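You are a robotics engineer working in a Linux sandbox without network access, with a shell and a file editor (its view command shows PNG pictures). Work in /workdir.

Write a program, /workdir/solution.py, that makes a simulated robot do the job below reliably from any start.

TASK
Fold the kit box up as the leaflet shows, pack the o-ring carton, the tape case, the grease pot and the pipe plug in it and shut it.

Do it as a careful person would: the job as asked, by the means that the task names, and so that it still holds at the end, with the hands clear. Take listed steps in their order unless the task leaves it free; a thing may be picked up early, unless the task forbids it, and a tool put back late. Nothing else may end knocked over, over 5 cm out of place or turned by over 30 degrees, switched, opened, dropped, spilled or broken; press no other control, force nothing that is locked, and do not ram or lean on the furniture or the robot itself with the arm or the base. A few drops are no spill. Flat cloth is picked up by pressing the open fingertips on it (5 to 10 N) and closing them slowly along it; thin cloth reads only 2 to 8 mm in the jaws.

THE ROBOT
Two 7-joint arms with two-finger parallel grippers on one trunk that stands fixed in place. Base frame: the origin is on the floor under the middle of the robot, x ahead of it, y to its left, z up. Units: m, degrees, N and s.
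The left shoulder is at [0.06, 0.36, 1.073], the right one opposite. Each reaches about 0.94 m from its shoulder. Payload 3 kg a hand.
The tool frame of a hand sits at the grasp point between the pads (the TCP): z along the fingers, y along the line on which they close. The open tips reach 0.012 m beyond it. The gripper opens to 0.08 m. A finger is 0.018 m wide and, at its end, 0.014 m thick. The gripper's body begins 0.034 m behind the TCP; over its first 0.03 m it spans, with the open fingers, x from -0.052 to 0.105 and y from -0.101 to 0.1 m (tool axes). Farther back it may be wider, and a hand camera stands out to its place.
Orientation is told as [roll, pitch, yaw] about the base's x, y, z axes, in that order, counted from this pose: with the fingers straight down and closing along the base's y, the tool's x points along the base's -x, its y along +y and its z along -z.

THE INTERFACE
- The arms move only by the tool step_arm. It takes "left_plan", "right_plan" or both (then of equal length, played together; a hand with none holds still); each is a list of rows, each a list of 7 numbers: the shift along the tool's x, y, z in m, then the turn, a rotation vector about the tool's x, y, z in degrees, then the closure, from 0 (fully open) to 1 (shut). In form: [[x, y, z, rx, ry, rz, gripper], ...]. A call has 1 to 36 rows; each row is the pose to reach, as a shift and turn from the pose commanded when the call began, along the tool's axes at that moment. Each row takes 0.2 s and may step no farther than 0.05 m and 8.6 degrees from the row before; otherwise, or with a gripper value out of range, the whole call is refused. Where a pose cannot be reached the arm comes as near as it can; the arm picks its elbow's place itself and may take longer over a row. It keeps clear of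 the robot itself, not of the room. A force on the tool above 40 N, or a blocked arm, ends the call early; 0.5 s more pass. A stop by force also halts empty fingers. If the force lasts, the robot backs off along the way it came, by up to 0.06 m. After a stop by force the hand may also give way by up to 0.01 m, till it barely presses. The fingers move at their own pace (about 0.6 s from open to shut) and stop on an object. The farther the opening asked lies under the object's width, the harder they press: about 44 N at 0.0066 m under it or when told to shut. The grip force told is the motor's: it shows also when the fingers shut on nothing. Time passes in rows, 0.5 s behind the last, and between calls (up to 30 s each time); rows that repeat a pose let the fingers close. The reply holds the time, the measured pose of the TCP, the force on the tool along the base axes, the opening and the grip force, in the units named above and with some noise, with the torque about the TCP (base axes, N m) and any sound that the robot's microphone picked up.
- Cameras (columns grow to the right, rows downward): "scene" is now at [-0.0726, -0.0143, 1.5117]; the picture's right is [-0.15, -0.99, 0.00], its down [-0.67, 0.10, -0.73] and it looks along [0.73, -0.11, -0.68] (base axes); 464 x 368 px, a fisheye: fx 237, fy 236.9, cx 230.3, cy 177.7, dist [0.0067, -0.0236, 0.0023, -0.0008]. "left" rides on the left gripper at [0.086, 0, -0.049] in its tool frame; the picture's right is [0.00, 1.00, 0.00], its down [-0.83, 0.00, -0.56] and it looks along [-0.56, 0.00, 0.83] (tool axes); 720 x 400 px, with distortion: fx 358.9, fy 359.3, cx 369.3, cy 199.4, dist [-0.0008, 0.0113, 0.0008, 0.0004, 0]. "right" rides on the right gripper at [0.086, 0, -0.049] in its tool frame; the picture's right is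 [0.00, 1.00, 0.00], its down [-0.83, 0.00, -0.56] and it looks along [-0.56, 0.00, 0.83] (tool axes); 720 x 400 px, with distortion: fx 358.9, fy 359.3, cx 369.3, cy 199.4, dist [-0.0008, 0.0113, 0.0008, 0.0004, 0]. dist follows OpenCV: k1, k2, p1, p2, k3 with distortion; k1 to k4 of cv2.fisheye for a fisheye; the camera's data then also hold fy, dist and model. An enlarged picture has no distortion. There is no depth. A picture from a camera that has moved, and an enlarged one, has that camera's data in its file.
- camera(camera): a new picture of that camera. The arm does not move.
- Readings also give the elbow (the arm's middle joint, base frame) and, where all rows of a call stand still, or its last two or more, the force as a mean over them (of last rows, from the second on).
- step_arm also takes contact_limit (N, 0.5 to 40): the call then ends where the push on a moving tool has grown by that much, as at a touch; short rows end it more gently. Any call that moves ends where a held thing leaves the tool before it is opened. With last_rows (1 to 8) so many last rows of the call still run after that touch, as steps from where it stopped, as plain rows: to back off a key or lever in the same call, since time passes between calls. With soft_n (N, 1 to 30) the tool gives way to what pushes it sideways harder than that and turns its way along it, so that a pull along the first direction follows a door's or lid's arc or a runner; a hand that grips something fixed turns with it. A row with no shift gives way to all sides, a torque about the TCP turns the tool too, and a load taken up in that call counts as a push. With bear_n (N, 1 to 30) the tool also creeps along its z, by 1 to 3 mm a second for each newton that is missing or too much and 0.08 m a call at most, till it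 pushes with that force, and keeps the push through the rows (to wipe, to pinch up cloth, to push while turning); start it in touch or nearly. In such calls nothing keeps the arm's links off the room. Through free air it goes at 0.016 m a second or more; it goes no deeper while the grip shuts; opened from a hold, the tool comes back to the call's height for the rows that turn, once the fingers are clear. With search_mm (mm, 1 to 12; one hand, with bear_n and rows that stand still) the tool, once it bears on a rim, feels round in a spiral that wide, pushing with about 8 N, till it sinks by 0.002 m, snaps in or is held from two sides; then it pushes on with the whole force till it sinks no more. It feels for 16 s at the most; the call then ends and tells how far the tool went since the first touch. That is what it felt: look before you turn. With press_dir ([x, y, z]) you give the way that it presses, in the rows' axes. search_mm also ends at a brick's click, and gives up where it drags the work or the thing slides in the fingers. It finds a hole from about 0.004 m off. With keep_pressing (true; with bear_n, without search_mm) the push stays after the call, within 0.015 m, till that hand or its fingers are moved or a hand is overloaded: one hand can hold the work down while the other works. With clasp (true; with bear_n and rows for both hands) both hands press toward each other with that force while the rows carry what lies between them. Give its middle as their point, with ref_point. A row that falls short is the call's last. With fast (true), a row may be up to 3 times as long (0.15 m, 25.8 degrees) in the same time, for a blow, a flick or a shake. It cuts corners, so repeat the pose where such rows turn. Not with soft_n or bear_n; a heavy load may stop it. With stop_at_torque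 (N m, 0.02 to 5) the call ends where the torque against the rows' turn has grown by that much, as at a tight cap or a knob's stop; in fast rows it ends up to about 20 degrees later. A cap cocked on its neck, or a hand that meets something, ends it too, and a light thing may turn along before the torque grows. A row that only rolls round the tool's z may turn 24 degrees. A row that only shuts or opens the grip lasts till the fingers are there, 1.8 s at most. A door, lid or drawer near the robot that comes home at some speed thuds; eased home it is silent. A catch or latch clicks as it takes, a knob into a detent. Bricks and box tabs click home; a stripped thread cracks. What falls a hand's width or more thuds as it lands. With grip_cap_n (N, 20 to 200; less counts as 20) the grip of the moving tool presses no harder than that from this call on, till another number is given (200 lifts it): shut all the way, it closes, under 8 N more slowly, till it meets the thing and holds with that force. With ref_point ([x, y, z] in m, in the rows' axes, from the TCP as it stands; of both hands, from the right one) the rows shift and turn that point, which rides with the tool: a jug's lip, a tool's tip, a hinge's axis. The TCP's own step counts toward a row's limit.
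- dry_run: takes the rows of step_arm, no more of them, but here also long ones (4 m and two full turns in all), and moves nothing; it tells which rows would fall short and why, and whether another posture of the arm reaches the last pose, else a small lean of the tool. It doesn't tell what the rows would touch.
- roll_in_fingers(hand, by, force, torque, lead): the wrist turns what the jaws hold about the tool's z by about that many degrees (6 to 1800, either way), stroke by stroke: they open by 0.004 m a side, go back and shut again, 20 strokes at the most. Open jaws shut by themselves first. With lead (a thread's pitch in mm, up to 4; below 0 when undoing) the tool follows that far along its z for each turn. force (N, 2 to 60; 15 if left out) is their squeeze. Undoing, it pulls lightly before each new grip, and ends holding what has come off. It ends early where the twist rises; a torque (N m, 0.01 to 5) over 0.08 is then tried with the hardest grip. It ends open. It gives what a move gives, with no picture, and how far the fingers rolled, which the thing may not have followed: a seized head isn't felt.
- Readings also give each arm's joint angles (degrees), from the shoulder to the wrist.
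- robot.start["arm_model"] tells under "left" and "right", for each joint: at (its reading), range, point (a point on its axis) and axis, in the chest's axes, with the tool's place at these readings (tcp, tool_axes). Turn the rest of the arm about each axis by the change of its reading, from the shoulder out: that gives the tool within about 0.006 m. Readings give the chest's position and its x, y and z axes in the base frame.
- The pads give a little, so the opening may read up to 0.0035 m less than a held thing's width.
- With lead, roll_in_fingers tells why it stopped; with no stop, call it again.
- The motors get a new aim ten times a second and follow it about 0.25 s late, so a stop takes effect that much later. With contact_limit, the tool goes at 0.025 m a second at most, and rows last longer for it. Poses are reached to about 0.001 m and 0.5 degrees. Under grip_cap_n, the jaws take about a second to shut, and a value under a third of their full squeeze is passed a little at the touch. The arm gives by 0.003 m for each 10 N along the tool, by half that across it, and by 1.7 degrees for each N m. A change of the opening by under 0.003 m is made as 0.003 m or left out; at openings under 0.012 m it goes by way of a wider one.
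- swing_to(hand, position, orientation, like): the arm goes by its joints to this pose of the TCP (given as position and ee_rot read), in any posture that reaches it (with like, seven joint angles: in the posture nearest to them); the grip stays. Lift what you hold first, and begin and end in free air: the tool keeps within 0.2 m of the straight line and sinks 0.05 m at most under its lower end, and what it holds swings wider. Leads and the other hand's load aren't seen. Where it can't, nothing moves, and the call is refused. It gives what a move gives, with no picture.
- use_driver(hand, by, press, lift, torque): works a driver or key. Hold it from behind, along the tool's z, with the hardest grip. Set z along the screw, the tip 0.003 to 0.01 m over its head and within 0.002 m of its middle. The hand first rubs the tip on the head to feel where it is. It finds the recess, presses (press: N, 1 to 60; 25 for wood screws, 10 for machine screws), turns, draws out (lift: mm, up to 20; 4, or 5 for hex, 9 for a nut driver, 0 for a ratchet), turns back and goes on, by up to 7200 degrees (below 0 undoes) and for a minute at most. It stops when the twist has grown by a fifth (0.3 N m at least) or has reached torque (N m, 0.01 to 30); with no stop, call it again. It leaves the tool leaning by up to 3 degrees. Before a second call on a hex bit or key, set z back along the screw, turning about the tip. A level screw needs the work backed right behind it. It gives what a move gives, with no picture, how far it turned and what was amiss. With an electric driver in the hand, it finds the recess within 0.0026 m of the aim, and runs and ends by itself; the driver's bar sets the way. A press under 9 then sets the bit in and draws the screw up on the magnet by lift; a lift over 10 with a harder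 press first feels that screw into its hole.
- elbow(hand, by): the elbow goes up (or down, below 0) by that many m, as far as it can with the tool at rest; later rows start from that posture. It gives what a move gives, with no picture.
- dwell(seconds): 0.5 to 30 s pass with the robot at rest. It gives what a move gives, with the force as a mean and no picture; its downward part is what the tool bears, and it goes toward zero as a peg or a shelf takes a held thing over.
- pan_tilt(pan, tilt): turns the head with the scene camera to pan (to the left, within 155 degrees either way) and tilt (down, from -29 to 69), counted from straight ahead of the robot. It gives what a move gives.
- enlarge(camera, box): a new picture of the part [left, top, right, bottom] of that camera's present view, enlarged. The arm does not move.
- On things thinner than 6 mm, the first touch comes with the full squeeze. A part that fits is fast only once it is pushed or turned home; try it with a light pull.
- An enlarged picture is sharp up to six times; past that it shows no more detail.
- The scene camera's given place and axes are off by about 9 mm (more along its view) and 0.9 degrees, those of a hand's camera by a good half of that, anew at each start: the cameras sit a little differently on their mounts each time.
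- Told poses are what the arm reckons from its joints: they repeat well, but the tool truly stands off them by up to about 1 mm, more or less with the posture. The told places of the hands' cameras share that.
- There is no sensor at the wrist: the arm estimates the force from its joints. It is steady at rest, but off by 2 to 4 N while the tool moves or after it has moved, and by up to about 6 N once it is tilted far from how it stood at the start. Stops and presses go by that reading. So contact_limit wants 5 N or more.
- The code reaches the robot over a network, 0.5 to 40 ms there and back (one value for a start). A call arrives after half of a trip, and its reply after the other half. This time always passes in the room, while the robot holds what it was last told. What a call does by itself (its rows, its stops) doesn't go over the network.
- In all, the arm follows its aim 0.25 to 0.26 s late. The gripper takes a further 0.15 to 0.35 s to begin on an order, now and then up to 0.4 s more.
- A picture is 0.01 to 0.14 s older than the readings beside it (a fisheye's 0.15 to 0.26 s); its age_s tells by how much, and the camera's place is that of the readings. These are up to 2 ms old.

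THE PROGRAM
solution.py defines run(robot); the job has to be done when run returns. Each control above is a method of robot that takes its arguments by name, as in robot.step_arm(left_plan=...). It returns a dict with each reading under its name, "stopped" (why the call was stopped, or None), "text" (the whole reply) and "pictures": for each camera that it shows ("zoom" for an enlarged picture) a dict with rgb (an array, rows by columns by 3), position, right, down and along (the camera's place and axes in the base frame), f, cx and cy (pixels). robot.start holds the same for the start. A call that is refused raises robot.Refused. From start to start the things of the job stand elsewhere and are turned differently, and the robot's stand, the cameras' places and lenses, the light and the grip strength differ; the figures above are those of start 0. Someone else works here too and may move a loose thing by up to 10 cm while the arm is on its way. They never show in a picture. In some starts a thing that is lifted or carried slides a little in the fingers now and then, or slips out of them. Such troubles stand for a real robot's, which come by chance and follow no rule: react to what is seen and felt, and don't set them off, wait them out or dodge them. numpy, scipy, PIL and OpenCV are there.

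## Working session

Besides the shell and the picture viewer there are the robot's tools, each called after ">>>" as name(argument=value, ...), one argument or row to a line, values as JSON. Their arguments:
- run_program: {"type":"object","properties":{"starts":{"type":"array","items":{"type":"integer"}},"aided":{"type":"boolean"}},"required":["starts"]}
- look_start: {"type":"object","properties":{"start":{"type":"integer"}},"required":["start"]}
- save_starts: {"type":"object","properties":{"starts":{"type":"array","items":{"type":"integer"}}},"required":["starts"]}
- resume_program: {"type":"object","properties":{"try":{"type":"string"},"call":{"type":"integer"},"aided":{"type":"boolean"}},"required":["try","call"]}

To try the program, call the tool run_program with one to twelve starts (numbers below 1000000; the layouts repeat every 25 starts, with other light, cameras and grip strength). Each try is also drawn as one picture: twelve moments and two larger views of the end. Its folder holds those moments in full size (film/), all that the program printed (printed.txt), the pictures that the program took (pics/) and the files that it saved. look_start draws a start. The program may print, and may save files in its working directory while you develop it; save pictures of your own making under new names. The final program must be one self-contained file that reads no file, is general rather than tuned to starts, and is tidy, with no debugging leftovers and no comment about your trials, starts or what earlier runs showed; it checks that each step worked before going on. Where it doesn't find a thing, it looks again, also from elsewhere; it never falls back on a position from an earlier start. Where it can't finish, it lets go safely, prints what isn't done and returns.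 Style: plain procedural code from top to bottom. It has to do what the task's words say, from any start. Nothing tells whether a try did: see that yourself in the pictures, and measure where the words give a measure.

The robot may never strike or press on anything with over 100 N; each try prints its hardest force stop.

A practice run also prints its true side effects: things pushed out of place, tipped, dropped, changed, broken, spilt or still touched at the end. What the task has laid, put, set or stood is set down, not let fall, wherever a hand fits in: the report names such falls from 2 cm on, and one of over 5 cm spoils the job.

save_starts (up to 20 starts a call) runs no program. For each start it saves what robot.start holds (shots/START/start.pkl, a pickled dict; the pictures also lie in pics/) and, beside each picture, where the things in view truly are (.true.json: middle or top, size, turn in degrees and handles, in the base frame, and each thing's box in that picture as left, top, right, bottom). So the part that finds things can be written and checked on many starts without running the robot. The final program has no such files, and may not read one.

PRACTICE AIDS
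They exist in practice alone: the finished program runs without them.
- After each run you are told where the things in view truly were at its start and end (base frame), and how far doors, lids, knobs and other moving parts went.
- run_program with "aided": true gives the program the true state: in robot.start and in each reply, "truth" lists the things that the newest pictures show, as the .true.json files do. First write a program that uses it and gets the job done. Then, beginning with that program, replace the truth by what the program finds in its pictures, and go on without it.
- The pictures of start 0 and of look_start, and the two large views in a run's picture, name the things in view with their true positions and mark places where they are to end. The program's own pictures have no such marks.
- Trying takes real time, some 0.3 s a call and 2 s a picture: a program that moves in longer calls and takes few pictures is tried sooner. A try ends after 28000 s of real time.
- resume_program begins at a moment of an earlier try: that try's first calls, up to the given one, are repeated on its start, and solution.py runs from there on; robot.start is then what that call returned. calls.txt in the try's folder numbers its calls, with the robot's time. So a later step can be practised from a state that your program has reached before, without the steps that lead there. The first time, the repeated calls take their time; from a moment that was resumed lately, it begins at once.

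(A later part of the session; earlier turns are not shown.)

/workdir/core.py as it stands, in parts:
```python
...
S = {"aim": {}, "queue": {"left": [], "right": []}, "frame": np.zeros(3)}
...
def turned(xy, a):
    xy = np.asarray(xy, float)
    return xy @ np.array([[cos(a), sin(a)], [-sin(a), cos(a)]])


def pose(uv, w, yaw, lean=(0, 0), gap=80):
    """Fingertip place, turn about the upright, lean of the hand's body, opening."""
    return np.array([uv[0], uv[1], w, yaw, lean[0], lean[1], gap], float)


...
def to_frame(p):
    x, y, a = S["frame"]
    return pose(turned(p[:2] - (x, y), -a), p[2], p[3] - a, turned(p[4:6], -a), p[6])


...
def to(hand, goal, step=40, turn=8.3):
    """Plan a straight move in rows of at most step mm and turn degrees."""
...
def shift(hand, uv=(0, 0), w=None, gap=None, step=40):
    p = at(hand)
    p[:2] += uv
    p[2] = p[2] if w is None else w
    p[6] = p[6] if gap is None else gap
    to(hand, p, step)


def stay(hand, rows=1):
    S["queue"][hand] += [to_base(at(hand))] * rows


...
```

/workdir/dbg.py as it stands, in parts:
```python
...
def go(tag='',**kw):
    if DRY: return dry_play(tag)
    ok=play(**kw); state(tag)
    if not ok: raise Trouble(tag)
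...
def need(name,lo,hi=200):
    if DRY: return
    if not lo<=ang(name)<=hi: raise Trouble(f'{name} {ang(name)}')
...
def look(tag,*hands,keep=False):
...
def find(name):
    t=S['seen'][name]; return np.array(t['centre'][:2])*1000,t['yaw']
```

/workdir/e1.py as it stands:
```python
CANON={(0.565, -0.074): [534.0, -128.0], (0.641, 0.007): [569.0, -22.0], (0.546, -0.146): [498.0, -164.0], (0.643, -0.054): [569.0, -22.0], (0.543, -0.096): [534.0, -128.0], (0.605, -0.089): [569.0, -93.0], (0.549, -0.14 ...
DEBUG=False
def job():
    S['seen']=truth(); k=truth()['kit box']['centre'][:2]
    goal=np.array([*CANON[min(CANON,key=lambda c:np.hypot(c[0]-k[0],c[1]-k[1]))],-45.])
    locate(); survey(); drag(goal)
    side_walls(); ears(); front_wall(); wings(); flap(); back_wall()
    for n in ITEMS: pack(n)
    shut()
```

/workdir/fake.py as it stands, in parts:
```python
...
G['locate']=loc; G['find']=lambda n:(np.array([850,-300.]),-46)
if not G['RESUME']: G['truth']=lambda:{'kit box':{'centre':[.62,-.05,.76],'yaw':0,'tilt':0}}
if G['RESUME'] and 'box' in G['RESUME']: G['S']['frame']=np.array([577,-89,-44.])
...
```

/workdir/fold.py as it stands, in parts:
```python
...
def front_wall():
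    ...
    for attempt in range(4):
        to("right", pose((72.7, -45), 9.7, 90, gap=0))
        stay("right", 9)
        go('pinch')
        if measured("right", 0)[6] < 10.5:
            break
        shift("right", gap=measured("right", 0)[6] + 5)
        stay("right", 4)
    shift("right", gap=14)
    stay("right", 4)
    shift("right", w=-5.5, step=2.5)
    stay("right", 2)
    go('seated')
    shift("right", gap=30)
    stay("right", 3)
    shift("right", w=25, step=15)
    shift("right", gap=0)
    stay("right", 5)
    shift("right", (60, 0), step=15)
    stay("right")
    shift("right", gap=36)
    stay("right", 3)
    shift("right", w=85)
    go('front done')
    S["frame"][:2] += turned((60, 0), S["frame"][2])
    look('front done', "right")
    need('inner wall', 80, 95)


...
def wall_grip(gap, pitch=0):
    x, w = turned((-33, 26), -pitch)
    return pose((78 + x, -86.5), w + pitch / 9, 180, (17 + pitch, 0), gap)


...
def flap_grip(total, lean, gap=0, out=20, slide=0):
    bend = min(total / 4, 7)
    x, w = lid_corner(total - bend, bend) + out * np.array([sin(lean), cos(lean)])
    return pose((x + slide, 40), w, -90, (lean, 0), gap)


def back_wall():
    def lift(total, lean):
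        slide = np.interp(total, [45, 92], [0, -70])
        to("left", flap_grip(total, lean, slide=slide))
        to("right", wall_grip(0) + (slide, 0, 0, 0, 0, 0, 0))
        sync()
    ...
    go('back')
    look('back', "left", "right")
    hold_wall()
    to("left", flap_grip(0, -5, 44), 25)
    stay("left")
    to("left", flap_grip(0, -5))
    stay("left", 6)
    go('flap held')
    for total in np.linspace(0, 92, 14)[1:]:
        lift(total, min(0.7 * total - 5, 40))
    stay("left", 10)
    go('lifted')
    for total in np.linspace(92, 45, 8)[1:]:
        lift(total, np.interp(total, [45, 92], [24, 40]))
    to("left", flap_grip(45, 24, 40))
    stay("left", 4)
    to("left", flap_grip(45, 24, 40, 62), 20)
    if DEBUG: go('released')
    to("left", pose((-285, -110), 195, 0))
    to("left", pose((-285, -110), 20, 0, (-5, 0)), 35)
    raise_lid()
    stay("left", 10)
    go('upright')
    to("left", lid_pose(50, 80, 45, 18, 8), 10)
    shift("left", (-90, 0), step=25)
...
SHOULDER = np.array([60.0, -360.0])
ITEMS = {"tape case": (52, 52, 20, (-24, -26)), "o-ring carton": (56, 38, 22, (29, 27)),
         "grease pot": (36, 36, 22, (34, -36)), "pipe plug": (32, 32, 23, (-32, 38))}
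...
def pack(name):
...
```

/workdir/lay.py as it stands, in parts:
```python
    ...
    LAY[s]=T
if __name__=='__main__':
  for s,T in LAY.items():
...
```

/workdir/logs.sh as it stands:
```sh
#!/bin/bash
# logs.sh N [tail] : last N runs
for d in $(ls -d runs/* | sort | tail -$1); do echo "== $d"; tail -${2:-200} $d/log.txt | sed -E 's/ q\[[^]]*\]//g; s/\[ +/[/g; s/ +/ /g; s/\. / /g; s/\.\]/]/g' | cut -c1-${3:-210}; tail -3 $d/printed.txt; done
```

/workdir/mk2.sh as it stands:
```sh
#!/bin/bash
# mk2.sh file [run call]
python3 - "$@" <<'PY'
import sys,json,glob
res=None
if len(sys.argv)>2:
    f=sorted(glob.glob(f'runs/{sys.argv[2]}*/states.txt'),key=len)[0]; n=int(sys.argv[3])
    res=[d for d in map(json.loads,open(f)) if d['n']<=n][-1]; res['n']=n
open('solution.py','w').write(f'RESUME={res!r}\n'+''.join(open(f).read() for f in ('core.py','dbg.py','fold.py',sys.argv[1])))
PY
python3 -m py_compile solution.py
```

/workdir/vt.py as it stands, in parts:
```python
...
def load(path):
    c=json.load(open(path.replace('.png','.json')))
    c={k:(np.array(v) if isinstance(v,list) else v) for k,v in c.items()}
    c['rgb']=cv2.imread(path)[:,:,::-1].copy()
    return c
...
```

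```bash
cd /workdir; python3 - <<'E'
s=open('fold.py').read()
a=s.index('    shift("right", gap=14)\n'); b=s.index('    shift("right", gap=30)\n    stay("right", 3)\n    shift("right", w=25')
s=s[:a]+'''    stay("right", 2)
    shift("right", w=-6.5, step=2.5)
    stay("right", 7)
    go('borne', grip_cap_n=20)
    shift("right", w=2, step=5)
    shift("right", gap=14)
    stay("right", 4)
    shift("right", w=-5.5, step=2.5)
    stay("right", 2)
    go('seated', grip_cap_n=200)
    need('inner wall', 80, 95)
'''+s[b:]
s=s.replace('return pose((78 + x, -86.5), w + pitch / 9, 180, (17 + pitch, 0), gap)','return pose((78 + x, -86.5), w + pitch / 9, 180, (23 + pitch, 0), gap)')
s=s.replace('''    for total in np.linspace(0, 92, 14)[1:]:
        lift(total, min(0.7 * total - 5, 40))''','''    for total in np.linspace(0, 88, 14)[1:]:
        lift(total, min(0.7 * total - 5, 30))''')
s=s.replace('''    for total in np.linspace(92, 45, 8)[1:]:
        lift(total, np.interp(total, [45, 92], [24, 40]))''','''    for total in np.linspace(88, 45, 8)[1:]:
        lift(total, np.interp(total, [45, 88], [20, 30]))''')
s=s.replace('flap_grip(45, 24, 40)','flap_grip(45, 20, 40)').replace('flap_grip(45, 24, 40, 62)','flap_grip(45, 20, 40, 62)')
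s=s.replace('[45, 92], [0, -70]','[45, 88], [0, -60]')
s+='''

def tray_view(place):
    yaw = np.degrees(np.arctan2(*(SHOULDER - place)[::-1])) % 360
    back = turned((1, 0), yaw)
    to("right", to_frame(pose(place + 60 * back, 190, yaw, back * 28, 80)))
    go('tray')
    look('tray', "right", keep=True)
'''
open('fold.py','w').write(s)
e=open('e1.py').read()
e=e.replace("    for n in ITEMS: pack(n)","    tray_view(np.mean([find(n)[0] for n in ITEMS if n in S['seen']],0))\n    for n in ITEMS: pack(n)")
open('e1.py','w').write(e)
E
./mk2.sh e1.py && sed -i "s/^if not G\['RESUME'\]: G\['truth'\]=lambda:{/if not G['RESUME']: G['truth']=lambda:{'tape case':{'centre':[.9,-.3,.77],'yaw':0,'tilt':0},/" fake.py && python3 fake.py | tail -4
```

```text
CLOSE 9 [-228.   45.   51.  -90.    0.   18.   40.] [-183.  -88.   85.  180.   -0.   -2.   80.]
CLOSE 2 [-228.   45.   -7.  -90.    0.   18.   40.] [-183.  -60.   30.  180.   -0.   -2.   80.]
sim time 340.7
[]
```

>>> run_program(
  starts=[3,4,5,11,22],
  aided=true,
)

```text
start 3: the program ran to its end; ended at 351 s after 146 calls; force stops 0; side effects: none; picture: runs/055_start3/film.png
truly, at the start (base frame, m): kit box middle [0.546, -0.146, 0.761], turned 71.0 degrees; o-ring carton middle [0.79, -0.375, 0.775], turned -46.0 degrees; kit box inside top [0.545, -0.146, 0.763], turned 71.0 degrees; tape case middle [0.853, -0.443, 0.774], turned -46.0 degrees; grease pot middle [0.73, -0.433, 0.775], turned -46.0 degrees; pipe plug middle [0.794, -0.5, 0.775], turned -31.0 degrees; clear check valve middle [0.653, 0.087, 0.791], turned 21.0 degrees; kit box right back ear middle [0.487, -0.009, 0.761], turned to -0.0 degrees (shut 90.0, open 0.0); outlet union nut middle [0.675, 0.03, 0.791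], turned 21.0 degrees; outlet tailpiece middle [0.682, 0.013, 0.791], turned -159.0 degrees; kit box right side middle [0.582, -0.041, 0.761], turned to -0.0 degrees (shut 90.0, open 0.0); inlet union nut middle [0.631, 0.144, 0.791], turned -159.0 degrees; inlet tailpiece middle [0.625, 0.162, 0.791], turned 21.0 degrees; kit box right lid wing middle [0.39, 0.013, 0.761], turned to 0.0 degrees (shut 90.0, open 0.0); kit box back wall middle [0.451, -0.114, 0.761], turned to 0.0 degrees (shut 90.0, open 0.0); kit box right front ear middle [0.679, -0.075, 0.761], turned to -0.0 degrees (shut 90.0, open 0.0)
truly, at the end (base frame, m): kit box middle [0.552, -0.204, 0.761], turned 48.0 degrees; kit box wall top middle [0.607, -0.253, 0.81], turned to 89.1 degrees (shut 90.0, open 0.0); kit box front wall middle [0.609, -0.255, 0.786], turned to 89.4 degrees (shut 90.0, open 0.0); kit box lid flap middle [0.601, -0.248, 0.792], turned to 87.6 degrees (shut 90.0, open 0.0); kit box lid middle [0.546, -0.199, 0.81], turned to 92.0 degrees (shut 90.0, open 0.0); kit box back wall middle [0.494, -0.152, 0.786], turned to 87.3 degrees (shut 90.0, open 0.0); kit box left lid wing middle [0.495, -0.262, 0.792], turned to 95.4 degrees (shut 90.0, open 0.0); kit box right lid wing middle [0.603, -0.141, 0.792], turned to 93.1 degrees (shut 90.0, open 0.0); kit box left side middle [0.494, -0.269, 0.786], turned to 89.6 degrees (shut 90.0, open 0.0); kit box right side middle [0.609, -0.139, 0.786], turned to 89.5 degrees (shut 90.0, open 0.0); green goods tray middle [0.791, -0.437, 0.766], turned -46.0 degrees; blue parts tray middle [0.877, -0.219, 0.77], turned -43.0 degrees; outlet tailpiece middle [0.682, 0.013, 0.791], turned -159.0 degrees; outlet union nut middle [0.675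, 0.03, 0.791], turned 21.0 degrees; clear check valve middle [0.653, 0.087, 0.791], turned 21.0 degrees; inlet union nut middle [0.631, 0.144, 0.791], turned -159.0 degrees
truly, parts that move: kit box right back ear turns from 90 (shut) to 0 (open) degrees: -0 at the start, -28.4 to 89.4 on the way, 89.4 at the end; kit box right side turns from 90 (shut) to 0 (open) degrees: -0 at the start, -0 to 131.9 on the way, 89.5 at the end; kit box right lid wing turns from 90 (shut) to 0 (open) degrees: 0 at the start, 0 to 135.2 on the way, 93.1 at the end; kit box back wall turns from 90 (shut) to 0 (open) degrees: 0 at the start, -0.2 to 90.6 on the way, 87.3 at the end; kit box right front ear turns from 90 (shut) to 0 (open) degrees: -0 at the start, -30.6 to 89.9 on the way, 89.6 at the end; kit box lid turns from 90 (shut) to 0 (open) degrees: -0 at the start, -0 to 92.1 on the way, 92 at the end; kit box front wall turns from 90 (shut) to 0 (open) degrees: 0 at the start, 0 to 90.4 on the way, 89.4 at the end; kit box wall top turns from 90 (shut) to 0 (open) degrees: 0 at the start, 0 to 97.7 on the way, 89.1 at the end

start 4: the program ran to its end; ended at 345 s after 139 calls; force stops 0; side effects: none; picture: runs/055_start4/film.png
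truly, at the start (base frame, m): kit box middle [0.643, -0.054, 0.761], turned 45.0 degrees; o-ring carton middle [0.888, -0.222, 0.775], turned -45.0 degrees; kit box inside top [0.641, -0.053, 0.763], turned 45.0 degrees; tape case middle [0.952, -0.289, 0.774], turned -45.0 degrees; grease pot middle [0.829, -0.282, 0.775], turned -45.0 degrees; pipe plug middle [0.895, -0.347, 0.775], turned -30.0 degrees; kit box right lid wing middle [0.572, 0.157, 0.761], turned to 0.0 degrees (shut 90.0, open 0.0); kit box lid middle [0.504, 0.084, 0.761], turned to -0.0 degrees (shut 90.0, open 0.0); kit box lid flap middle [0.439, 0.149, 0.761], turned to 0.0 degrees (shut 90.0, open 0.0); kit box right back ear middle [0.65, 0.095, 0.761], turned to -0.0 degrees (shut 90.0, open 0.0); kit box back wall middle [0.571, 0.017, 0.761], turned to 0.0 degrees (shut 90.0, open 0.0); kit box left lid wing middle [0.431, 0.015, 0.761], turned to 0.0 degrees (shut 90.0, open 0.0); clear check valve middle [0.724, 0.229, 0.791], turned 21.0 degrees; outlet union nut middle [0.746, 0.172, 0.791], turned 21.0 degrees; outlet tailpiece middle [0.753, 0.154, 0.791], turned -159.0 degrees; inlet union nut middle [0.702, 0.286, 0.791], turned -159.0 degrees
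truly, at the end (base frame, m): kit box middle [0.63, -0.057, 0.761], turned 47.0 degrees; kit box wall top middle [0.684, -0.108, 0.81], turned to 88.7 degrees (shut 90.0, open 0.0); kit box lid flap middle [0.677, -0.102, 0.795], turned to 88.6 degrees (shut 90.0, open 0.0); kit box front wall middle [0.686, -0.11, 0.786], turned to 89.4 degrees (shut 90.0, open 0.0); kit box lid middle [0.625, -0.052, 0.812], turned to 90.6 degrees (shut 90.0, open 0.0); kit box back wall middle [0.573, -0.004, 0.786], turned to 87.2 degrees (shut 90.0, open 0.0); kit box left lid wing middle [0.572, -0.113, 0.794], turned to 93.6 degrees (shut 90.0, open 0.0); kit box right lid wing middle [0.683, 0.004, 0.794], turned to 93.1 degrees (shut 90.0, open 0.0); kit box left side middle [0.571, -0.12, 0.786], turned to 90.0 degrees (shut 90.0, open 0.0); kit box right side middle [0.69, 0.006, 0.786], turned to 89.5 degrees (shut 90.0, open 0.0); green goods tray middle [0.89, -0.284, 0.766], turned -45.0 degrees; blue parts tray middle [0.948, -0.077, 0.77], turned -43.0 degrees; outlet tailpiece middle [0.753, 0.154, 0.791], turned -159.0 degrees; outlet union nut middle [0.746, 0.172, 0.791], turned 21.0 degrees; clear check valve middle [0.724, 0.229, 0.791], turned 21.0 degrees; inlet union nut middle [0.702, 0.286, 0.791], turned -159.0 degrees
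truly, parts that move: kit box right lid wing turns from 90 (shut) to 0 (open) degrees: 0 at the start, 0 to 135.4 on the way, 93.1 at the end; kit box lid turns from 90 (shut) to 0 (open) degrees: -0 at the start, -0.1 to 92.1 on the way, 90.6 at the end; kit box lid flap turns from 90 (shut) to 0 (open) degrees: 0 at the start, 0 to 98.4 on the way, 88.6 at the end; kit box right back ear turns from 90 (shut) to 0 (open) degrees: -0 at the start, -28.3 to 89.4 on the way, 89.4 at the end; kit box back wall turns from 90 (shut) to 0 (open) degrees: 0 at the start, -0.4 to 90.6 on the way, 87.2 at the end; kit box left lid wing turns from 90 (shut) to 0 (open) degrees: 0 at the start, 0 to 131.9 on the way, 93.6 at the end; kit box front wall turns from 90 (shut) to 0 (open) degrees: 0 at the start, 0 to 90.4 on the way, 89.4 at the end; kit box wall top turns from 90 (shut) to 0 (open) degrees: 0 at the start, 0 to 97.8 on the way, 88.7 at the end

start 5: the program ran to its end; ended at 343 s after 142 calls; force stops 0; side effects: none; picture: runs/055_start5/film.png
truly, at the start (base frame, m): kit box middle [0.543, -0.096, 0.761], turned 56.0 degrees; o-ring carton middle [0.826, -0.318, 0.775], turned -45.0 degrees; kit box inside top [0.541, -0.095, 0.763], turned 56.0 degrees; tape case middle [0.891, -0.385, 0.774], turned -45.0 degrees; grease pot middle [0.767, -0.378, 0.775], turned -45.0 degrees; pipe plug middle [0.833, -0.444, 0.775], turned -30.0 degrees; outlet tailpiece middle [0.717, 0.048, 0.791], turned -159.0 degrees; outlet union nut middle [0.711, 0.066, 0.791], turned 21.0 degrees; kit box right side middle [0.605, -0.005, 0.761], turned to -0.0 degrees (shut 90.0, open 0.0); clear check valve middle [0.689, 0.123, 0.791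], turned 21.0 degrees; kit box right front ear middle [0.69, -0.063, 0.761], turned to 0.0 degrees (shut 90.0, open 0.0); kit box right back ear middle [0.523, 0.051, 0.761], turned to -0.0 degrees (shut 90.0, open 0.0); inlet union nut middle [0.667, 0.18, 0.791], turned -159.0 degrees; kit box front wall middle [0.626, -0.153, 0.761], turned to 0.0 degrees (shut 90.0, open 0.0); inlet tailpiece middle [0.66, 0.197, 0.791], turned 21.0 degrees; kit box back wall middle [0.46, -0.039, 0.761], turned to 0.0 degrees (shut 90.0, open 0.0)
truly, at the end (base frame, m): kit box middle [0.588, -0.167, 0.761], turned 48.0 degrees; kit box wall top middle [0.643, -0.216, 0.81], turned to 89.2 degrees (shut 90.0, open 0.0); kit box lid flap middle [0.636, -0.21, 0.795], turned to 88.5 degrees (shut 90.0, open 0.0); kit box front wall middle [0.645, -0.218, 0.786], turned to 89.4 degrees (shut 90.0, open 0.0); kit box lid middle [0.582, -0.162, 0.812], turned to 90.8 degrees (shut 90.0, open 0.0); kit box back wall middle [0.53, -0.115, 0.786], turned to 87.2 degrees (shut 90.0, open 0.0); kit box left lid wing middle [0.531, -0.224, 0.794], turned to 94.7 degrees (shut 90.0, open 0.0); kit box right lid wing middle [0.639, -0.104, 0.794], turned to 93.7 degrees (shut 90.0, open 0.0); kit box left side middle [0.53, -0.231, 0.786], turned to 90.2 degrees (shut 90.0, open 0.0); kit box right side middle [0.645, -0.102, 0.786], turned to 89.5 degrees (shut 90.0, open 0.0); green goods tray middle [0.829, -0.38, 0.766], turned -45.0 degrees; blue parts tray middle [0.912, -0.183, 0.77], turned -43.0 degrees; outlet tailpiece middle [0.717, 0.048, 0.791], turned -159.0 degrees; outlet union nut middle [0.711, 0.066, 0.791], turned 21.0 degrees; clear check valve middle [0.689, 0.123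, 0.791], turned 21.0 degrees; inlet union nut middle [0.667, 0.18, 0.791], turned -159.0 degrees
truly, parts that move: kit box right side turns from 90 (shut) to 0 (open) degrees: -0 at the start, -0 to 131.9 on the way, 89.5 at the end; kit box right front ear turns from 90 (shut) to 0 (open) degrees: 0 at the start, -30.7 to 91.2 on the way, 89.6 at the end; kit box right back ear turns from 90 (shut) to 0 (open) degrees: -0 at the start, -28.6 to 89.4 on the way, 89.4 at the end; kit box front wall turns from 90 (shut) to 0 (open) degrees: 0 at the start, 0 to 90.5 on the way, 89.4 at the end; kit box back wall turns from 90 (shut) to 0 (open) degrees: 0 at the start, -0.7 to 90.6 on the way, 87.2 at the end; kit box lid turns from 90 (shut) to 0 (open) degrees: -0 at the start, -0 to 92.1 on the way, 90.8 at the end; kit box wall top turns from 90 (shut) to 0 (open) degrees: 0 at the start, 0 to 97.7 on the way, 89.2 at the end; kit box inner wall turns from 90 (shut) to 0 (open) degrees: 0 at the start, 0 to 107.2 on the way, 90 at the end

start 11: the program ran to its end; ended at 281 s after 117 calls; force stops 0; side effects: none; picture: runs/055_start11/film.png
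truly, at the start (base frame, m): kit box middle [0.638, 0.001, 0.761], turned 72.0 degrees; o-ring carton middle [0.907, -0.255, 0.775], turned -132.0 degrees; kit box inside top [0.637, 0.002, 0.763], turned 72.0 degrees; tape case middle [0.842, -0.322, 0.774], turned -132.0 degrees; grease pot middle [0.845, -0.198, 0.775], turned -132.0 degrees; pipe plug middle [0.782, -0.267, 0.775], turned -117.0 degrees; kit box right back ear middle [0.577, 0.137, 0.761], turned to -0.0 degrees (shut 90.0, open 0.0); kit box right lid wing middle [0.48, 0.158, 0.761], turned to 0.0 degrees (shut 90.0, open 0.0); kit box back wall middle [0.542, 0.032, 0.761], turned to 0.0 degrees (shut 90.0, open 0.0); kit box lid middle [0.452, 0.062, 0.761], turned to -0.0 degrees (shut 90.0, open 0.0); kit box right side middle [0.673, 0.106, 0.761], turned to -0.0 degrees (shut 90.0, open 0.0); clear check valve middle [0.724, 0.229, 0.791], turned 21.0 degrees; outlet union nut middle [0.746, 0.172, 0.791], turned 21.0 degrees; outlet tailpiece middle [0.753, 0.154, 0.791], turned -159.0 degrees; kit box lid flap middle [0.365, 0.09, 0.761], turned to 0.0 degrees (shut 90.0, open 0.0); inlet union nut middle [0.702, 0.286, 0.791], turned -159.0 degrees
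truly, at the end (base frame, m): kit box middle [0.625, -0.057, 0.761], turned 47.0 degrees; o-ring carton middle [0.907, -0.255, 0.775], turned -132.0 degrees; kit box inside top [0.624, -0.056, 0.763], turned 47.0 degrees; tape case middle [0.59, -0.06, 0.773], turned -178.0 degrees; grease pot middle [0.845, -0.198, 0.775], turned -132.0 degrees; pipe plug middle [0.782, -0.267, 0.775], turned -117.0 degrees; green goods tray middle [0.845, -0.26, 0.766], turned -132.0 degrees; kit box left lid wing middle [0.465, -0.019, 0.864], turned to 94.3 degrees (shut 90.0, open 0.0); kit box lid middle [0.51, 0.049, 0.85], turned to 11.4 degrees (shut 90.0, open 0.0); kit box lid flap middle [0.486, 0.072, 0.924], turned to 66.8 degrees (shut 90.0, open 0.0); kit box left back ear middle [0.529, -0.05, 0.785], turned to 86.2 degrees (shut 90.0, open 0.0); kit box back wall middle [0.555, 0.007, 0.777], turned to 41.2 degrees (shut 90.0, open 0.0); blue parts tray middle [0.948, -0.077, 0.77], turned -43.0 degrees; kit box right back ear middle [0.61, 0.038, 0.786], turned to 85.5 degrees (shut 90.0, open 0.0); kit box left side middle [0.566, -0.121, 0.786], turned to 90.0 degrees (shut 90.0, open 0.0); grey union nut middle [1.131, -0.268, 0.801], turned -45.0 degrees
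truly, parts that move: kit box right back ear turns from 90 (shut) to 0 (open) degrees: -0 at the start, -27.9 to 85.5 on the way, 85.5 at the end; kit box right lid wing turns from 90 (shut) to 0 (open) degrees: 0 at the start, 0 to 136.6 on the way, 93.3 at the end; kit box back wall turns from 90 (shut) to 0 (open) degrees: 0 at the start, -0.2 to 90.6 on the way, 41.2 at the end; kit box lid turns from 90 (shut) to 0 (open) degrees: -0 at the start, -0 to 29 on the way, 11.4 at the end; kit box right side turns from 90 (shut) to 0 (open) degrees: -0 at the start, -0 to 131 on the way, 89.4 at the end; kit box lid flap turns from 90 (shut) to 0 (open) degrees: 0 at the start, 0 to 85.1 on the way, 66.8 at the end; kit box front wall turns from 90 (shut) to 0 (open) degrees: 0 at the start, 0 to 90.5 on the way, 89.4 at the end; kit box wall top turns from 90 (shut) to 0 (open) degrees: 0 at the start, 0 to 97.7 on the way, 89.3 at the end

start 22: the program ran to its end; ended at 352 s after 143 calls; force stops 0; side effects: none; picture: runs/055_start22/film.png
truly, at the start (base frame, m): kit box middle [0.541, -0.153, 0.761], turned 44.0 degrees; o-ring carton middle [0.706, -0.42, 0.775], turned 51.0 degrees; kit box inside top [0.54, -0.152, 0.763], turned 44.0 degrees; tape case middle [0.767, -0.35, 0.774], turned 51.0 degrees; grease pot middle [0.771, -0.474, 0.775], turned 51.0 degrees; pipe plug middle [0.83, -0.402, 0.775], turned 66.0 degrees; kit box right lid wing middle [0.475, 0.06, 0.761], turned to 0.0 degrees (shut 90.0, open 0.0); kit box right back ear middle [0.551, -0.004, 0.761], turned to -0.0 degrees (shut 90.0, open 0.0); kit box back wall middle [0.471, -0.081, 0.761], turned to 0.0 degrees (shut 90.0, open 0.0); kit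 box lid middle [0.405, -0.012, 0.761], turned to -0.0 degrees (shut 90.0, open 0.0); clear check valve middle [0.653, 0.087, 0.791], turned 21.0 degrees; kit box lid flap middle [0.342, 0.054, 0.761], turned to 0.0 degrees (shut 90.0, open 0.0); kit box right side middle [0.621, -0.076, 0.761], turned to -0.0 degrees (shut 90.0, open 0.0); outlet union nut middle [0.675, 0.03, 0.791], turned 21.0 degrees; outlet tailpiece middle [0.682, 0.013, 0.791], turned -159.0 degrees; kit box left lid wing middle [0.331, -0.079, 0.761], turned to 0.0 degrees (shut 90.0, open 0.0)
truly, at the end (base frame, m): kit box middle [0.549, -0.207, 0.761], turned 46.0 degrees; kit box wall top middle [0.603, -0.258, 0.81], turned to 89.3 degrees (shut 90.0, open 0.0); kit box front wall middle [0.605, -0.26, 0.786], turned to 89.4 degrees (shut 90.0, open 0.0); kit box lid flap middle [0.597, -0.252, 0.793], turned to 87.9 degrees (shut 90.0, open 0.0); kit box lid middle [0.544, -0.202, 0.811], turned to 91.5 degrees (shut 90.0, open 0.0); kit box back wall middle [0.493, -0.154, 0.786], turned to 87.3 degrees (shut 90.0, open 0.0); kit box left lid wing middle [0.491, -0.263, 0.793], turned to 95.4 degrees (shut 90.0, open 0.0); kit box right lid wing middle [0.603, -0.146, 0.793], turned to 92.9 degrees (shut 90.0, open 0.0); kit box left side middle [0.49, -0.27, 0.786], turned to 89.9 degrees (shut 90.0, open 0.0); kit box right side middle [0.609, -0.145, 0.786], turned to 89.6 degrees (shut 90.0, open 0.0); green goods tray middle [0.767, -0.412, 0.766], turned 51.0 degrees; blue parts tray middle [0.877, -0.219, 0.77], turned -43.0 degrees; outlet tailpiece middle [0.682, 0.013, 0.791], turned -159.0 degrees; outlet union nut middle [0.675, 0.03, 0.791], turned 21.0 degrees; clear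 check valve middle [0.653, 0.087, 0.791], turned 21.0 degrees; inlet union nut middle [0.631, 0.144, 0.791], turned -159.0 degrees
truly, parts that move: kit box right lid wing turns from 90 (shut) to 0 (open) degrees: 0 at the start, 0 to 135.1 on the way, 92.9 at the end; kit box right back ear turns from 90 (shut) to 0 (open) degrees: -0 at the start, -28.6 to 89.4 on the way, 89.4 at the end; kit box back wall turns from 90 (shut) to 0 (open) degrees: 0 at the start, -0.5 to 90.6 on the way, 87.3 at the end; kit box lid turns from 90 (shut) to 0 (open) degrees: -0 at the start, -0 to 92.1 on the way, 91.5 at the end; kit box lid flap turns from 90 (shut) to 0 (open) degrees: 0 at the start, 0 to 99.2 on the way, 87.9 at the end; kit box right side turns from 90 (shut) to 0 (open) degrees: -0 at the start, -0 to 130.9 on the way, 89.6 at the end; kit box left lid wing turns from 90 (shut) to 0 (open) degrees: 0 at the start, 0 to 134.3 on the way, 95.4 at the end; kit box front wall turns from 90 (shut) to 0 (open) degrees: 0 at the start, 0 to 90.4 on the way, 89.4 at the end
```

```bash
cd /workdir; ./logs.sh 5 4 170
```

```text
== runs/055_start11
 ! 116 right hand out of reach, approached as far as the arm can: row 3 (row 3: joint 2, 7 at its end (1 is at the shoulder); short by 0.017 m and 0.0 degrees)
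#116 gripped t=281 R[340.1 25.1 56.9] F[3 0 1] g60.9 | box[-0 0 1] y-0 t0
TROUBLE gripped
real 660
== runs/055_start22
#139 tucked t=342 L[-2.4 -109.6 64.2] F[-2 -0 3] g79.6 R[76.1 9.3 57 ] F[2 1 -0] g80.0 | lid=81 LF=99 box[2 -1 1] y1 t0
#140 home t=348 L[0.4 -109.5 49.5] F[-3 0 16] g80.0 R[111.5 9.2 64.6] F[-1 0 -0] g80.0 | lid=92 LF=88 box[2 -1 1] y1 t0
#141 clear t=352 L[-170.4 -0.4 129.8] F[-1 -1 2] g79.6 R[129.6 -0.5 99.8] F[-1 0 -0] g80.0 | BW=87 RBE=89 box[2 -1 1] y1 t0
real 819
== runs/055_start3
#142 tucked t=340 L[-2.3 -110.2 64.8] F[-1 -1 2] g79.9 R[76.5 9.2 56.7] F[3 -2 -0] g79.9 | lid=81 LF=96 box[1 -0 1] y1 t0
#143 home t=347 L[0.2 -110.3 49.6] F[-3 0 14] g79.9 R[112 9.5 65.4] F[2 -1 -1] g79.9 | lid=92 LF=88 box[1 -0 1] y1 t0
#144 clear t=350 L[-170.1 -0.6 129.8] F[1 1 0] g79.9 R[129.9 -1 99.9] F[1 0 0] g79.9 | BW=87 RBE=89 box[1 -0 1] y1 t0
real 840
== runs/055_start4
#135 tucked t=334 L[-2.4 -109.7 64.7] F[-1 -2 2] g79.8 R[75.8 9.3 57.5] F[-0 -2 2] g80.1 | lid=81 LF=98 box[2 -1 1] y1 t0
#136 home t=341 L[0.2 -109.6 49.5] F[-4 1 15] g79.8 R[111.3 8.6 65.7] F[-1 -0 1] g80.1 | lid=92 LF=88 box[2 -1 1] y1 t0
#137 clear t=345 L[-170.2 -0.1 129.9] F[0 1 1] g79.8 R[129.6 -0.8 100.3] F[-0 -1 3] g80.1 | BW=87 lid=91 RBE=89 box[2 -1 1] y1 t0
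real 823
== runs/055_start5
#138 tucked t=333 L[-2.5 -109.9 65 ] F[-1 -1 2] g79.8 R[76.2 10 57.8] F[2 -1 0] g80.1 | lid=80 LF=98 box[0 -1 1] y0 t0
#139 home t=340 L[-0.1 -109.7 49.7] F[-4 -2 14] g79.8 R[111.2 9 65.6] F[-2 -0 1] g80.1 | lid=92 LF=88 box[2 -1 1] y0 t0
#140 clear t=343 L[-170.2 0.1 130.1] F[-0 -1 -0] g79.8 R[129.7 -0.7 100.7] F[-0 -1 -0] g80.1 | BW=87 lid=91 RBE=89 box[2 -1 1] y0 t0
real 800
```

```bash
cd /workdir && mkdir -p keep && cp fold.py keep/fold_055.py && cp core.py keep/core_055.py && ls runs/055_start3 && python3 - <<'E'
import pickle,numpy as np
D=pickle.load(open('/workdir/runs/055_start3/data.pkl','rb'))
for i,d in enumerate(D): print(i,d['tag'],list(d['pictures']),end='; ')
p=D[0]['pictures']['left']; print({k:(v if k!='rgb' else 0) for k,v in p.items()})
E
grep -E "tape|carton|pot|plug|lifted|released|open|upright" runs/055_start4/log.txt | sed -E 's/ q\[[^]]*\]//g; s/\[ +/[/g; s/ +/ /g' | cut -c1-170
```

```text
calls.txt
data.pkl
film
film.png
joints.txt
log.txt
pics
printed.txt
solution.py
states.txt
0 view a ['left', 'right']; 1 view b ['left', 'right']; 2 dragged ['left', 'right']; 3 dragged ['left', 'right']; 4 dragged ['left', 'right']; 5 above ['left', 'right']; 6 held ['left']; 7 done ['left', 'right']; 8 above ['left', 'right']; 9 held ['right']; 10 done ['left', 'right']; 11 ears ['left', 'right']; 12 ears done ['left', 'right']; 13 front ['left', 'right']; 14 pitched ['left', 'right']; 15 upright ['left', 'right']; 16 front done ['right']; 17 above ['left', 'right']; 18 held ['left']; 19 done ['left', 'right']; 20 above ['left', 'right']; 21 held ['right']; 22 done ['left', 'right']; 23 flap ['left', 'right']; 24 flap held ['left']; 25 flap pried ['left']; 26 flap done ['left', 'right']; 27 back ['left', 'right']; 28 open ['left',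 'right']; 29 tray ['right']; 30 tape case ['right']; 31 carry tape case ['right']; 32 o-ring carton ['right']; 33 carry o-ring carton ['right']; 34 grease pot ['right']; 35 carry grease pot ['right']; 36 pipe plug ['right']; 37 carry pipe plug ['right']; 38 packed ['right']; 39 shut ['left', 'right']; {'position': array([3.8470e-01, 1.0000e-04, 1.0196e+00]), 'right': array([ 0.9451, -0.3269,  0.0043]), 'down': array([-0.2719, -0.7786,  0.5654]), 'along': array([-0.1815, -0.5356, -0.8248]), 'f': 358.9, 'cx': 369.3, 'cy': 199.4, 'fy': 359.3, 'dist': array([-0.0008,  0.0113,  0.0008,  0.0004,  0.    ]), 'model': 'radial', 'age_s': 0.028, 'rgb': 0}
#48 upright t=121 L[-35.2 86.2 24.9] F[-2. -1. 2.] g2.8 R[92.3 -45.5 94. ] F[-1. 0. 2.] g0.0 | FW=83 IW=6 LFE=89 LS=85 RFE=89 WT=7 box[-0. -1. 3.] y0 t1
#92 lifted t=230 L[-139.7 39.8 209.9] F[2. -0. 5.] g2.8 R[-14.3 -86.8 25.8] F[-1. -2. 1.] g2.8 | BW=77 LBE=89 lid=10 LF=32 box[-59. -0. 2.] y-0 t0
#94 upright t=244 L[-64.7 -110.2 84.2] F[-4. 1. 0.] g79.8 R[46.3 -86.9 25.7] F[2. -1. 0.] g2.8 | BW=91 LBE=90 lid=28 LF=67 box[2. 0. 2.] y-0 t0
#95 open t=249 L[-223.5 -110.7 79.7] F[-0. 0. -0.] g79.8 R[70.1 -0. 120.3] F[-1. 0. -0.] g79.8 | BW=41 LBE=86 lid=11 box[0. 0. 1.] y-0 t0
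#100 over tape case t=253 R[372.1 29.4 84.4] F[-1. -0. -2.] g73.9 | box[-0. 0. 1.] y-0 t0
tape case [-31.2 -25.2 13. ] 0 -53.06318367416563
#108 over o-ring carton t=271 R[267.1 60.2 84.4] F[-1. 1. 0.] g61.0 | box[-0. 0. 1.] y-0 t0
o-ring carton [12.9 27. 14. ] 0 -0.06318367416562864
#116 over grease pot t=287 R[301.5 -23.7 85. ] F[-2. -0. 1.] g58.5 | box[-0. 0. 1.] y-0 t0
grease pot [33.7 -36.3 14. ] 0 -50.06318367416563
#124 over pipe plug t=304 R[382.7 -35.6 85.7] F[1. 0. 1.] g53.8 | box[-0. 0. 1.] y-0 t0
pipe plug [-33.5 39.2 14. ] 0 -31.06318367416563
```

```bash
cd /workdir && cat > sheet.py <<'E'
import pickle,sys,cv2,numpy as np
def load(run):
    D=pickle.load(open(f'/workdir/runs/{run}/data.pkl','rb'))
    for d in D:
        for p in d['pictures'].values(): p['rgb']=cv2.imdecode(p['rgb'],1)
    return D
def sheet(ims,name,cols=5,w=360):
    T=[]
    for tag,im in ims:
        t=cv2.resize(np.ascontiguousarray(im[:,:,::-1]),(w,int(w*im.shape[0]/im.shape[1])),interpolation=cv2.INTER_AREA); cv2.putText(t,tag,(3,14),0,.5,(0,0,255),1); T.append(t)
    T+=[T[0]*0]*(-len(T)%cols)
    cv2.imwrite(name,np.vstack([np.hstack(T[i:i+cols]) for i in range(0,len(T),cols)]))
if __name__=='__main__':
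    D=load(sys.argv[1]); a,b=int(sys.argv[2]),int(sys.argv[3])
    sheet([(f"{i} {d['tag']} {h[0]}",p['rgb'][::-1,::-1]) for i,d in enumerate(D) if a<=i<b for h,p in d['pictures'].items()],'v/t.png',6,320)
E
python3 sheet.py 055_start5 0 32
```

```text
(no output)
```

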